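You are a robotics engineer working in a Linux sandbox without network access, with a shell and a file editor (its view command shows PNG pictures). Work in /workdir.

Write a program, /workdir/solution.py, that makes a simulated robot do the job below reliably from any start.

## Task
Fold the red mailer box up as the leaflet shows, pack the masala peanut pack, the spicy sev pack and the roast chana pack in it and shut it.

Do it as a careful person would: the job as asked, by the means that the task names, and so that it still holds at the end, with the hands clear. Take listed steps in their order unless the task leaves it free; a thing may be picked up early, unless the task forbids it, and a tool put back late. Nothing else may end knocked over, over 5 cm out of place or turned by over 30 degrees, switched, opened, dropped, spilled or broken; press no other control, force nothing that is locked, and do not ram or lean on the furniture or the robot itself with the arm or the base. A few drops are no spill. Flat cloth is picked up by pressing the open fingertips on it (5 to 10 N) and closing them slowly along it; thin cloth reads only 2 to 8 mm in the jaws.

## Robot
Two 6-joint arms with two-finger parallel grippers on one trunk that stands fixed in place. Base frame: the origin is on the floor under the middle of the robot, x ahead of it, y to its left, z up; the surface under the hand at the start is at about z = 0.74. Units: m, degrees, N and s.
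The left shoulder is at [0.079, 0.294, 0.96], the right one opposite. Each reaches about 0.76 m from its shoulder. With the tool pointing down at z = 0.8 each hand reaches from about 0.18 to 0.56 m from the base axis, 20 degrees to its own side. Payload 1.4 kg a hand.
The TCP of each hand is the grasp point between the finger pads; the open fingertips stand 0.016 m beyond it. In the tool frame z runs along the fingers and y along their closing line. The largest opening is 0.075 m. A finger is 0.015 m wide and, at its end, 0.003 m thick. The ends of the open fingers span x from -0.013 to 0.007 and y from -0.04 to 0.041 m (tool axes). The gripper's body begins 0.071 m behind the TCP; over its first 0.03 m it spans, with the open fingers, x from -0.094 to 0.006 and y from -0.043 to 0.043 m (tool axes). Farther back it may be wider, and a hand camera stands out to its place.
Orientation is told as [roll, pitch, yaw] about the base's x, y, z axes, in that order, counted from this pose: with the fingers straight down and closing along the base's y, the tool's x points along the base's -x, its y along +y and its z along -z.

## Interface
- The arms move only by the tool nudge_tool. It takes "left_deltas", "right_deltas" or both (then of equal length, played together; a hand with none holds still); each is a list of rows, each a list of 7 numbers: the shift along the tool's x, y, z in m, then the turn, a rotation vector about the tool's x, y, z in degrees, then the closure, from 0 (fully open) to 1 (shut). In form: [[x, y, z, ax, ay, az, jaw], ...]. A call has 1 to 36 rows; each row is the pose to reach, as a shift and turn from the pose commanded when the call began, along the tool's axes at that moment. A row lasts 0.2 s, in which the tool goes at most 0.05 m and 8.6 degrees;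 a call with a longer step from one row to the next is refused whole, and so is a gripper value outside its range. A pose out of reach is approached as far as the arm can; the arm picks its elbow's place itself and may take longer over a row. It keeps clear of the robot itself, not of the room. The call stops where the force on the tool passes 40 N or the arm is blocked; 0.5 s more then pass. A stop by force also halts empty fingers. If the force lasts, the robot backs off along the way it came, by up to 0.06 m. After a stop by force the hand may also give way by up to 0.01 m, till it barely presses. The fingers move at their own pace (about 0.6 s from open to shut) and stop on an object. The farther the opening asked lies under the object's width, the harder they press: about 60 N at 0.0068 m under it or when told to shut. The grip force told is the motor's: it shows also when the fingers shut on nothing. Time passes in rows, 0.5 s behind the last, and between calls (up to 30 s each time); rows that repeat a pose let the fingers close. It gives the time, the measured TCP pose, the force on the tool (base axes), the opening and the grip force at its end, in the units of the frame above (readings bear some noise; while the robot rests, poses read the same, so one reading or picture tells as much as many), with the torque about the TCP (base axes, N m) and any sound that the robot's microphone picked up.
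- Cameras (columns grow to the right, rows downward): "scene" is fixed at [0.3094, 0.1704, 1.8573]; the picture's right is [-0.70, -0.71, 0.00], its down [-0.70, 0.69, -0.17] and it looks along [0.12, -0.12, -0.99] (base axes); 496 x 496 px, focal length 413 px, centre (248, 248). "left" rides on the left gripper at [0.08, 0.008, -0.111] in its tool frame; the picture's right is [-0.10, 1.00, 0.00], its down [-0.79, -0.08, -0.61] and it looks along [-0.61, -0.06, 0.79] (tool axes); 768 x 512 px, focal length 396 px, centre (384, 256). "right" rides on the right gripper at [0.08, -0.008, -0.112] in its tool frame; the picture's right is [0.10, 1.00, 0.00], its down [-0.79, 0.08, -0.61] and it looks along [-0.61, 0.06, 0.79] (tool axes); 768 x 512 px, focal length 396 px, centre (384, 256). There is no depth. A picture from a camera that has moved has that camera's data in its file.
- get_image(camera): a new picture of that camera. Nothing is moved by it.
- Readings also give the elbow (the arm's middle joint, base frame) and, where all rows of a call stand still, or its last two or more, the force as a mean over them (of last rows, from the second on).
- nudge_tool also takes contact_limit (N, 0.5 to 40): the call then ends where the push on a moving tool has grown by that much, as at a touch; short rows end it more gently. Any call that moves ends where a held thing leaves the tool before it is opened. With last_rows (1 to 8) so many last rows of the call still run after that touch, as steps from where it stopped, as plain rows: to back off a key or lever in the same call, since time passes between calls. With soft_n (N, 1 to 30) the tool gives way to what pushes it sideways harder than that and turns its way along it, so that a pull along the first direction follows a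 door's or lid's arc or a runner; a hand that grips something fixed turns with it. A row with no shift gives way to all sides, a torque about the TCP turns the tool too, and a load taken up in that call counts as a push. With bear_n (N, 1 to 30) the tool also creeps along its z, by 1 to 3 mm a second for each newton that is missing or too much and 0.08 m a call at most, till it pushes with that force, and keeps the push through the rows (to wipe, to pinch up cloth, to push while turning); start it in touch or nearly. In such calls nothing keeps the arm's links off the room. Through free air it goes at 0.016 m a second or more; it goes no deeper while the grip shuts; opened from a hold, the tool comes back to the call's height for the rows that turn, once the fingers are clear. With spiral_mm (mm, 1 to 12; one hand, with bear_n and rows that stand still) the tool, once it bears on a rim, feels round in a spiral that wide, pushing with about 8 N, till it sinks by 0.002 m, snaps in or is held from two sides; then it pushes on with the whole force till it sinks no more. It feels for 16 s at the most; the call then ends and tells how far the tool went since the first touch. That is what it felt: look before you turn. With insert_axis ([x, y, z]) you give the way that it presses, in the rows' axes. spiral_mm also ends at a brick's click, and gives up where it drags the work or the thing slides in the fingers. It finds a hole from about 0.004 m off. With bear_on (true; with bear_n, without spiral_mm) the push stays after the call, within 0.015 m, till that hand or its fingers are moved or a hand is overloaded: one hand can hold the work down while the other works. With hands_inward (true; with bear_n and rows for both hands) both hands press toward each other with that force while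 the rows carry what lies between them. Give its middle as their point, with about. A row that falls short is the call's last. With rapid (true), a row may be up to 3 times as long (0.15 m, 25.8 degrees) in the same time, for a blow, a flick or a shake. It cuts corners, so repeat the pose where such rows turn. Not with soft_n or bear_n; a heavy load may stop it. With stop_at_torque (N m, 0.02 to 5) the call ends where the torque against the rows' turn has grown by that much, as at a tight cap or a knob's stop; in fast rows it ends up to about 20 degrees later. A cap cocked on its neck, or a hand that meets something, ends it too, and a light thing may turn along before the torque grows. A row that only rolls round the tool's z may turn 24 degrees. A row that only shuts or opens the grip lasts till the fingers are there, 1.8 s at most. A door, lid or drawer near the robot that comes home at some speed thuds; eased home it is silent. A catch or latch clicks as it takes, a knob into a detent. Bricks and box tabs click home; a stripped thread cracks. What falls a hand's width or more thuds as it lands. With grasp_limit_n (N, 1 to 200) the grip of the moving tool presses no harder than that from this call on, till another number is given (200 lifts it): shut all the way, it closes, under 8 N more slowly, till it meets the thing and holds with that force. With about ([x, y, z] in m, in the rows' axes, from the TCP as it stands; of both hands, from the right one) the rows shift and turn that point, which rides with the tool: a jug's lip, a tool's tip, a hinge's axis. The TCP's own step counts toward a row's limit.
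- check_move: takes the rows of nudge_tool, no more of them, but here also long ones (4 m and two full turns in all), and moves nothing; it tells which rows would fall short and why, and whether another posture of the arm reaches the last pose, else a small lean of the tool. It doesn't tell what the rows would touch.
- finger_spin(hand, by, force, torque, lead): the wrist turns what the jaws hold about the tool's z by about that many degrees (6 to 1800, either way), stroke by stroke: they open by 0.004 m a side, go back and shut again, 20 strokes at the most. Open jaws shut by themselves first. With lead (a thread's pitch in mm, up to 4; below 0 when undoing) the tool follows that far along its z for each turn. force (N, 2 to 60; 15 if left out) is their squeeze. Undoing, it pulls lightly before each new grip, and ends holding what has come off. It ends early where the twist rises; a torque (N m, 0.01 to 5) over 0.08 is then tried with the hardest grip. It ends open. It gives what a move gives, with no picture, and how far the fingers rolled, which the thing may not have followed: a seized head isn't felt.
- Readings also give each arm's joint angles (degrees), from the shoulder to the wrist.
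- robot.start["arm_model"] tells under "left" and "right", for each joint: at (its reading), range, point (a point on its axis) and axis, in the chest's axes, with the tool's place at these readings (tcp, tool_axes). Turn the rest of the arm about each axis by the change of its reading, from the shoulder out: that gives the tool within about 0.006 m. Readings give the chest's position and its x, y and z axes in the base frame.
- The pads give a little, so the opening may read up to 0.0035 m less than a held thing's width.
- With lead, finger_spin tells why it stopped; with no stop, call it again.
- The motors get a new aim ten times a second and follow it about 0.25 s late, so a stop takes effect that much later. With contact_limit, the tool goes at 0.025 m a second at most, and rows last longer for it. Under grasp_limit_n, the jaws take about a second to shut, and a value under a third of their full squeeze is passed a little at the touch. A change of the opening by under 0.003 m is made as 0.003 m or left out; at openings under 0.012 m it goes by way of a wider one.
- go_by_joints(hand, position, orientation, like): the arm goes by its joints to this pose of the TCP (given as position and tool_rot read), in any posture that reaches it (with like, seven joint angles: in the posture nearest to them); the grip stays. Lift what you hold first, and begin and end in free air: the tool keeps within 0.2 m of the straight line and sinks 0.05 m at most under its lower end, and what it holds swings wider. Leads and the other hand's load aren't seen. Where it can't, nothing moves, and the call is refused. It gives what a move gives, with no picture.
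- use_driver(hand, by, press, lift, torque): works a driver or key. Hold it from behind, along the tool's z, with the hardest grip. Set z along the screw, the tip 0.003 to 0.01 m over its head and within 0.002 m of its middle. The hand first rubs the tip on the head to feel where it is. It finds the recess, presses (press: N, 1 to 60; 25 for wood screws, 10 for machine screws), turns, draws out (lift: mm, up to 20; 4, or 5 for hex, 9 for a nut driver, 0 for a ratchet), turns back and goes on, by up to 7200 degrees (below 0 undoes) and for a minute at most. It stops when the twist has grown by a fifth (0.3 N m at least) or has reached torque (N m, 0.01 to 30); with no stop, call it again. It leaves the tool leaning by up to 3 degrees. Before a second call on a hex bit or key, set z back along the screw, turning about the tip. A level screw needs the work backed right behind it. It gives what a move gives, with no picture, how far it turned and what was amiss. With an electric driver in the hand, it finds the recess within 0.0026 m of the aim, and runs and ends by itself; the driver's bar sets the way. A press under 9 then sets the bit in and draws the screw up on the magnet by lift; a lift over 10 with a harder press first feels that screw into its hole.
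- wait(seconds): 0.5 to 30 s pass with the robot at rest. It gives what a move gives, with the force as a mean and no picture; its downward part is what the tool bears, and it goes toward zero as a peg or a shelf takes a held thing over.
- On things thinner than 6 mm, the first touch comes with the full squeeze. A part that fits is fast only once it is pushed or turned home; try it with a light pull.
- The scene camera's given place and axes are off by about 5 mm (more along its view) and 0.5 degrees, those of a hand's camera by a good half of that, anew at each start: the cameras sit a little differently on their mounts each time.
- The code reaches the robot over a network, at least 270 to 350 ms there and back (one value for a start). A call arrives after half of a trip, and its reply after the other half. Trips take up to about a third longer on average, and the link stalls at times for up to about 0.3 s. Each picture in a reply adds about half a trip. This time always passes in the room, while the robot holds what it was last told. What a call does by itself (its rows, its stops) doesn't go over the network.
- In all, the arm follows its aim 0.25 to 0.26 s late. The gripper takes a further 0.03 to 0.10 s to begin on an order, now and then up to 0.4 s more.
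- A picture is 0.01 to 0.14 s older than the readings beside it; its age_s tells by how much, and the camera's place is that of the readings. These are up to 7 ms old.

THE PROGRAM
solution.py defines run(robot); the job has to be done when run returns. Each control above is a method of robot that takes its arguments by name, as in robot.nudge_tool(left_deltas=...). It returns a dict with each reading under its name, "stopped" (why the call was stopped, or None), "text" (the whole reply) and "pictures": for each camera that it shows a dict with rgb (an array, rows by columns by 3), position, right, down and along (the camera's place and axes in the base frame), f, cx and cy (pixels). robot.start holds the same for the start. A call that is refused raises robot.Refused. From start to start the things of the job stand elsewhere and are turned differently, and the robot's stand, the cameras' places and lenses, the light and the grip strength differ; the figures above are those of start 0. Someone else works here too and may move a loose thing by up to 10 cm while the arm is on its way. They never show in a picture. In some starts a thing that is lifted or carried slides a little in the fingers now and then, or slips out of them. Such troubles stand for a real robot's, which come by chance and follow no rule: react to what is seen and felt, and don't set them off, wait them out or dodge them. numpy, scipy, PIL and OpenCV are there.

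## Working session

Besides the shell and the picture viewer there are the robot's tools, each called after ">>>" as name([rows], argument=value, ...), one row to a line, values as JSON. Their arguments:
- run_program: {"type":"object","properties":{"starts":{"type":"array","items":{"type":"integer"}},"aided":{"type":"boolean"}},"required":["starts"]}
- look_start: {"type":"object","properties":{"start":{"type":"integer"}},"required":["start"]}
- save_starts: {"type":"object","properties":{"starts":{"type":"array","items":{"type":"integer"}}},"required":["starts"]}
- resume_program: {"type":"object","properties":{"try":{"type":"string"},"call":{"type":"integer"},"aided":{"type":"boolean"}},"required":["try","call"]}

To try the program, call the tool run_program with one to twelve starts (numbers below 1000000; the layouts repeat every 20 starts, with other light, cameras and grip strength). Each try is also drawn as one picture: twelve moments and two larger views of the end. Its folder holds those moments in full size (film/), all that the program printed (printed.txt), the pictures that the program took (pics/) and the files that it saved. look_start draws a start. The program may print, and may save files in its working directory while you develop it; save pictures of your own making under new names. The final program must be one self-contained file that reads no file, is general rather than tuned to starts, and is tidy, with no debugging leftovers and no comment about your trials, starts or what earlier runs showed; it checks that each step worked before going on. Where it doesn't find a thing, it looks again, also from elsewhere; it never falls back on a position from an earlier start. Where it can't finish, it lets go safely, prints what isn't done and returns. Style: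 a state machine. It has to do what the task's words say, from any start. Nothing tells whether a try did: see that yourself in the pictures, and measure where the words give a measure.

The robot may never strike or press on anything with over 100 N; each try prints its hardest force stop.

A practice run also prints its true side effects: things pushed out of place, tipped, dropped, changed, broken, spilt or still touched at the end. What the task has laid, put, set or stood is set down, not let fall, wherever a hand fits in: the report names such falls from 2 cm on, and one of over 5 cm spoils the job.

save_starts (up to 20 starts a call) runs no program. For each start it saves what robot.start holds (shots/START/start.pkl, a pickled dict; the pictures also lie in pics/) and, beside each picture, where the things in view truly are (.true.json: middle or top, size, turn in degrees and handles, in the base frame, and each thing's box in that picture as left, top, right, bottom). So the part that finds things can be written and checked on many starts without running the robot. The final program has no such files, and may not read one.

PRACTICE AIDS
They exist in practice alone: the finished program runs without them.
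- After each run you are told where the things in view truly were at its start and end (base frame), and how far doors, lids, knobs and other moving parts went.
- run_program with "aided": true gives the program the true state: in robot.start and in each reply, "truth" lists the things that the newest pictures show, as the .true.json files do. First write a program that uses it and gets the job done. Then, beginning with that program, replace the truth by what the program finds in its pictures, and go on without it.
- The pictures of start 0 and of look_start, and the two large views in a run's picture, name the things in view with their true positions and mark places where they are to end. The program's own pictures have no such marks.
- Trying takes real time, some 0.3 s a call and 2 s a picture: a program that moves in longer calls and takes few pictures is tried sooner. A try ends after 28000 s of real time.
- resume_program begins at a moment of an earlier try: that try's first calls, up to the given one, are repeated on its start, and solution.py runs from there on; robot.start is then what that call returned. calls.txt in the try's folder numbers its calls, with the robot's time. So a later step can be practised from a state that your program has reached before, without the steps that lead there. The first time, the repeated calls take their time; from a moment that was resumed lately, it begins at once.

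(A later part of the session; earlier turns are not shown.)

```bash
cd /workdir; wc -l src/*.py; ls; ls t
```

```text
  306 src/a_arms.py
   80 src/b_box.py
  428 src/c_see.py
  711 src/d_job.py
 1525 total
dev
keep
last
pics
runs
shots
solution.py
src
start0
t
dry.py
dryall.sh
ed.py
g1.py
g2.py
h.py
hook.py
lg.sh
lk.py
mk.sh
p0.py
p1.py
s1.py
sum.py
```

```bash
cd /workdir; cat src/a_arms.py
```

```text
"""Fold the red mailer box up, pack the three snack packs in it and shut it.

Lengths are in mm, angles in degrees and forces in N; only the calls to the robot use metres.
The box frame has its origin under the middle of the base, X towards the lid and Y to the left.
"""
import re
from dataclasses import dataclass, replace

import cv2
import numpy as np
from scipy.ndimage import map_coordinates
from scipy.optimize import least_squares
from scipy.spatial.transform import Rotation


class Trouble(Exception):
    """A step did not go as planned."""


# ------------------------------------------------------------------------------------ geometry

def vec(*values):
    return np.array(values, float)


def unit(v):
    return v / np.linalg.norm(v)


def sind(angle):
    return np.sin(np.radians(angle))


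def cosd(angle):
    return np.cos(np.radians(angle))


def heading(v):
    return np.degrees(np.arctan2(v[1], v[0]))


def turn(v):
    """The rotation matrix of a rotation vector."""
    angle = np.linalg.norm(v)
    if angle < 1e-9:
        return np.eye(3)
    K = np.array([[0, -v[2], v[1]], [v[2], 0, -v[0]], [-v[1], v[0], 0]]) / angle
    return np.eye(3) + sind(angle) * K + (1 - cosd(angle)) * K @ K


def rot(axis, angle):
    return turn(unit(axis) * angle)


def turn_of(R):
    return Rotation.from_matrix(R).as_rotvec(degrees=True)


EX, EY, EZ = np.eye(3)
TABLE = 740.0


# ---------------------------------------------------------------------------------------- arms

HANDS = ('left', 'right')
SIDE = {'left': 1, 'right': -1}
OPEN = 75.0
TIP = vec(0, 0, 16)
DOWN = np.diag([-1.0, 1, -1])
JOINT_LOW = vec(-148, -88, 2, -88, 2, -118)
JOINT_HIGH = vec(173, 118, 175, 88, 178, 118)
JOINT_STIFFNESS = vec(80, 80, 80, 10, 10, 10) * 1000  # N mm per radian


def tool(azimuth, slope, roll=0):
    """Fingers towards the azimuth, sloping down; without roll they close level, camera behind."""
    return rot(EZ, azimuth) @ rot(EY, slope - 90) @ DOWN @ rot(EZ, roll)


def foot(hand):
    """Where the arm's first axis passes the shoulder."""
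    return vec(60, 300 * SIDE[hand], 960)


def forward(hand, q):
    """The TCP, the tool's axes, and a point and the axis of each joint."""
    s = SIDE[hand]
    out = vec(cosd(q[0]), -s * sind(q[0]), 0)
    across = vec(-out[1], out[0], 0)

    def link(angle):
        return sind(angle) * out + cosd(angle) * EZ

    shoulder = foot(hand) + 20 * out
    elbow = shoulder + 264 * link(q[1])
    bend = elbow + 245 * link(q[1] + q[2]) + 60 * link(q[1] + q[2] - 90)
    pitch = q[1] + q[2] + q[3]
    wrist, up = bend + 74 * link(pitch), link(pitch - 90)
    z = rot(s * up, q[4] - 90) @ link(pitch)
    x = rot(-s * z, q[5]) @ -up
    points = np.array([foot(hand), shoulder, elbow, bend, wrist, wrist])
    axes = np.array([-s * EZ, across, across, across, s * up, -s * z])
    return wrist + 166 * z + 44 * x, np.c_[x, np.cross(z, x), z], points, axes


def inverse(hand, tcp, R):
    """The joint angles for a pose of the tool; one that is too far gives a stretched arm."""
    s, z = SIDE[hand], R[:, 2]
    wrist = tcp + R @ vec(-44, 0, -166) - foot(hand)
    out = unit(wrist * (1, 1, 0))
    pitch = np.arctan2(-z[2], z @ out)
    r, h = wrist @ out - 20 - 74 * np.cos(pitch), wrist[2] + 74 * np.sin(pitch)
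    upper, fore, span = 264, np.hypot(245, 60), np.hypot(r, h)
    first = np.arctan2(h, r) + np.arccos(np.clip(
        (upper ** 2 + span ** 2 - fore ** 2) / (2 * upper * span), -1, 1))
    second = np.arctan2(h - upper * np.sin(first), r - upper * np.cos(first)) - np.arctan2(60, 245)
    unrolled = -(np.sin(pitch) * out + np.cos(pitch) * EZ)
    return np.degrees([
        -s * np.arctan2(out[1], out[0]), np.pi / 2 - first, first - second, pitch + second,
        np.pi / 2 + s * np.arcsin(np.clip(z @ np.cross(EZ, out), -1, 1)),
        -s * np.arctan2(np.cross(unrolled, R[:, 0]) @ z, unrolled @ R[:, 0])])


def read_pose(reading, hand):
    R = Rotation.from_euler('xyz', reading[hand + '_tool_rot'], degrees=True).as_matrix() @ DOWN
    return vec(*reading[hand + '_position']) * 1000, R


def read_joints(reading, hand):
    return np.delete(reading[hand + '_joint angles'], 2)


def true_pose(reading, hand, offset):
    """The pose of the tool, given how far each joint is from its reading."""
    q, (p, R) = read_joints(reading, hand), read_pose(reading, hand)
    (p0, R0), (p1, R1) = forward(hand, q)[:2], forward(hand, q + offset)[:2]
    return p + p1 - p0, R1 @ R0.T @ R


@dataclass
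class Aim:
    """Where the point `at` of the tool is to be, how the tool is turned, and what it pushes with.

    gap is the opening of the jaws (None keeps it) and pace the longest row on the way there.
    """
    point: np.ndarray
    R: np.ndarray
    at: np.ndarray = (0, 0, 16)
    push: np.ndarray = (0, 0, 0)
    gap: float = None
    pace: float = None

    def __post_init__(self):
        self.point, self.at, self.push = vec(*self.point), vec(*self.at), vec(*self.push)

    @property
    def tcp(self):
        return self.point - self.R @ self.at

    def but(self, **changes):
        return replace(self, **{'gap': None, 'pace': None, **changes})

    def shifted(self, by, **changes):
        return self.but(point=self.point + by, **changes)

    def turned(self, pivot, R, **changes):
        return self.but(point=pivot + R @ (self.point - pivot), R=R @ self.R, **changes)


def leeway(hand, aim):
    """How many degrees the aim leaves to a joint's limit or to a nearly stretched elbow."""
    q = inverse(hand, aim.tcp, aim.R)
    return min((q - JOINT_LOW).min(), (JOINT_HIGH - q).min(), q[2] - 25)


class Arms:
    """Moves the two soft arms by aims in true room coordinates."""

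    def __init__(self, robot):
        self.robot, self.reading = robot, robot.start
        self.offset = {hand: np.zeros(6) for hand in HANDS}
        self.sent = {hand: read_pose(self.reading, hand) for hand in HANDS}
        self.gap = {hand: min(OPEN, self.width(hand)) for hand in HANDS}
        self.aim = {hand: Aim(*self.sent[hand], at=(0, 0, 0)) for hand in HANDS}
        self.unsure, self.clicks = set(HANDS), 0

    def width(self, hand):
        return self.reading[hand + '_grip_width'] * 1000

    def here(self, hand, **changes):
        """The hand's last aim, moved to where the hand has got to and without a push."""
        p, R = true_pose(self.reading, hand, self.offset[hand])
        return self.aim[hand].but(**{'point': p + R @ self.aim[hand].at, 'push': (0, 0, 0), **changes})

    def where(self, hand):
        return self.here(hand).point

    def joints(self, hand, aim):
        """Joint angles for an aim; at a joint's limit the tool leans so as to keep to the point."""
        low, high = JOINT_LOW + self.offset[hand], JOINT_HIGH + self.offset[hand]
        low[2] = 20
        q = inverse(hand, aim.tcp, aim.R)
        if np.all((low < q) & (q < high)):
            return q

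        def miss(q):
            p, R = forward(hand, q)[:2]
            return np.r_[p + R @ aim.at - aim.point, 0.5 * turn_of(R @ aim.R.T)]

        best = least_squares(miss, np.clip(q, low + 1, high - 1), bounds=(low, high), xtol=1e-4)
        if np.linalg.norm(best.fun[3:]) > 0.5 * 20:
            raise Trouble(f'the {hand} hand cannot reach {aim.point.round()}')
        return best.x

    def command(self, hand, aim):
        """The pose to ask for, so that the joints give way to the aim under its push."""
        q = self.joints(hand, aim)
        _, _, points, axes = forward(hand, q)
        give = np.degrees(np.cross(axes, aim.point - points) @ aim.push / JOINT_STIFFNESS)
        return forward(hand, np.clip(q + give - self.offset[hand], JOINT_LOW, JOINT_HIGH))[:2]

    def rows(self, hand, aims, pace, bend):
        """The poses and openings, row by row, that lead through the aims."""
        rows, (p0, R0), gap0 = [], self.sent[hand], self.gap[hand]
        for aim in aims:
            p, R = self.command(hand, aim)
            gap, v = gap0 if aim.gap is None else aim.gap, turn_of(R0.T @ R)
            n = int(np.ceil(max(1, np.linalg.norm(p - p0) / (aim.pace or pace), np.linalg.norm(v) / bend)))
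            rows += [(p0 + (p - p0) * k, R0 @ turn(v * k), gap0 + (gap - gap0) * k)
                     for k in np.arange(1, n + 1) / n]
            p0, R0, gap0 = p, R, gap
        return rows

    def play(self, paths, pace=40, bend=8, rest=0, **options):
        """Take the hands through their aims side by side."""
        rows = {hand: self.rows(hand, aims, pace, bend) for hand, aims in paths.items()}
        self.aim.update({hand: aims[-1] for hand, aims in paths.items()})
        count = max(map(len, rows.values())) + rest
        for hand in rows:
            rows[hand] += rows[hand][-1:] * (count - len(rows[hand]))
        self.send(rows, count, **options)

    def send(self, rows, count, holding=False, **options):
        """Send rows; a stop is trouble, unless card merely slid from between the fingers."""
        done = 0
        while done < count:
            last, deltas = min(done + 36, count), {}
            for hand in rows:
                p0, R0 = self.sent[hand]
                deltas[hand + '_deltas'] = [
                    np.r_[R0.T @ (p - p0) / 1000, turn_of(R0.T @ R), np.clip(1 - gap / OPEN, 0, 1)].tolist()
                    for p, R, gap in rows[hand][done:last]]
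            try:
                self.reading = self.robot.nudge_tool(**deltas, **options)
            except self.robot.Refused as refusal:
                raise Trouble(f'a move was refused: {refusal}')
            self.clicks += str(self.reading.get('heard')).count('click')
            stop = self.reading['stopped'] or '; '.join(
                f'{key}: {text}' for key, text in self.reading.items() if 'reach' in key)
            slid = 'left the tool' in stop and not holding and re.search(r'row (\d+)', stop)
            if slid:
                last = done + max(1, int(slid[1]))
            for hand in rows:
                p, R, self.gap[hand] = rows[hand][last - 1]
                self.sent[hand] = read_pose(self.reading, hand) if stop else (p, R)
            if stop:
                self.unsure |= set(rows)
                if not slid:
                    raise Trouble(stop)
            done = last

    def move(self, hand, *aims, **how):
        self.play({hand: aims}, **how)

    def jaws(self, hand, gap, force=200):
        """Open or shut the fingers where they are, and wait for them."""
        self.send({hand: [(*self.sent[hand], gap)]}, 1, grasp_limit_n=force)

    def settle(self, hand):
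        """Command the pose that the hand has, so that later shifts count from a known pose."""
        p, R = read_pose(self.reading, hand)
        angles = Rotation.from_matrix(R @ DOWN).as_euler('xyz', degrees=True)
        try:
            self.reading = self.robot.go_by_joints(
                hand=hand, position=(p / 1000).tolist(), orientation=angles.tolist(),
                like=list(self.reading[hand + '_joint angles']))
        except self.robot.Refused:
            return
        self.sent[hand] = p, R
        self.unsure.discard(hand)

    def swing(self, **goals):
        """Move through free air, along straight lines in the joints."""
        paths = {}
        for hand, aims in goals.items():
            if hand in self.unsure:
                self.settle(hand)
            q0, paths[hand] = inverse(hand, *self.sent[hand]) + self.offset[hand], []
            for aim in aims:
                q, (p0, R0) = self.joints(hand, aim), forward(hand, q0)[:2]
                n = int(np.ceil(max(1, np.linalg.norm(aim.tcp - p0) / 38, np.abs(q - q0).max() / 10,
                                    np.linalg.norm(turn_of(R0.T @ aim.R)) / 7.4)))
                paths[hand] += [Aim(*forward(hand, q0 + (q - q0) * k / n)[:2], (0, 0, 0), gap=aim.gap)
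                                for k in range(1, n)] + [aim]
                q0 = q
        self.play(paths, pace=49, bend=8.5)
```

```bash
cd /workdir; cat src/b_box.py
```

```text
# ----------------------------------------------------------------------------------------- box

CARD = 2.7
HALF_X, HALF_Y = 56.4, 93.2


def cut_blank():
    """For each panel its parent, its crease (axis and place) and its outline in the flat blank."""
    def mirrored(half):
        return half + [(x, -y) for x, y in half[::-1]]

    notch = [(-121.6 + 10 * sind(a), 10 * cosd(a)) for a in (0, 25, 50, 75)]
    corner = [(264 + 25 * sind(a), 52 + 25 * cosd(a)) for a in (0, 22, 45, 68, 90)]
    panels = {
        'base': (None, None, mirrored([(-HALF_X, HALF_Y), (HALF_X, HALF_Y)])),
        'front': ('base', (0, -HALF_X), mirrored([(-HALF_X, 89.8), (-121.6, 89.8)] + notch)),
        'back': ('base', (0, HALF_X), mirrored([(HALF_X, 89.8), (121.7, 89.8)])),
        'lid': ('back', (0, 121.7), mirrored([(121.7, 81.6), (230.7, 81.6)])),
        'tuck': ('lid', (0, 230.7), mirrored([(230.7, 77)] + corner))}
    ear = [(60, 89.8), (60, 139), (63, 142), (104, 142), (117.3, 118), (119.5, 89.8)]
    wing = [(123, 81.6), (128, 100), (138, 113), (151, 124.5), (171, 137), (204, 137), (223.5, 81.6)]
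    for side, s in SIDE.items():
        for name, parent, crease, outline in (
                ('front ear', 'front', 89.8, [(-x, y) for x, y in ear]),
                ('back ear', 'back', 89.8, ear),
                ('wing', 'lid', 81.6, wing),
                ('outer', 'base', HALF_Y, [(-58.2, HALF_Y), (-58.2, 158.3), (58.2, 158.3), (58.2, HALF_Y)]),
                ('top', f'{side} outer', 158.3, [(-54, 158.3), (-54, 165.3), (54, 165.3), (54, 158.3)]),
                ('inner', f'{side} top', 165.3, [(-54, 165.3), (-51, 228.3), (51, 228.3), (54, 165.3)])):
            panels[f'{side} {name}'] = parent, (1, s * crease), [(x, s * y) for x, y in outline]
    return panels


def crease_of(name):
    """A point of the panel's crease in the flat blank, and the way from it into the panel."""
    axis, place = PANELS[name][1]
    out = np.eye(3)[axis] * np.sign(place)
    return out * abs(place) + EZ * CARD / 2, out


PANELS = cut_blank()
NAMES = list(PANELS)
CREASES = {name: (crease_of(name)[0], np.cross(crease_of(name)[1], EZ)) for name in NAMES[1:]}


def fold(angles):
    """For each panel the turn and shift that take its flat coordinates to the box frame."""
    frames = {'base': (np.eye(3), np.zeros(3))}
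    for name, (point, axis) in CREASES.items():
        R, t = frames[PANELS[name][0]]
        bend = turn(axis * angles.get(name, 0))
        frames[name] = R @ bend, t + R @ (point - bend @ point)
    return frames


class Box:
    """Where the box stands and how far each crease is folded."""

    def __init__(self, x, y, yaw):
        self.angles = dict.fromkeys(CREASES, 0.0)
        self.place(x, y, yaw)

    def place(self, x, y, yaw):
        self.pose, self.origin, self.R = vec(x, y, yaw), vec(x, y, TABLE), rot(EZ, yaw)

    def world(self, point):
        return self.origin + self.R @ vec(*point)

    def local(self, point):
        return self.R.T @ (point - self.origin)

    def panel(self, name, angles=()):
        """The frame of a panel, with some creases taken to be folded otherwise."""
        return fold({**self.angles, **dict(angles)})[name]

    def aim(self, point, R, push=(0, 0, 0), **more):
        """An aim that is given in the box frame."""
        return Aim(self.world(point), self.R @ R, push=self.R @ vec(*push), **more)
```

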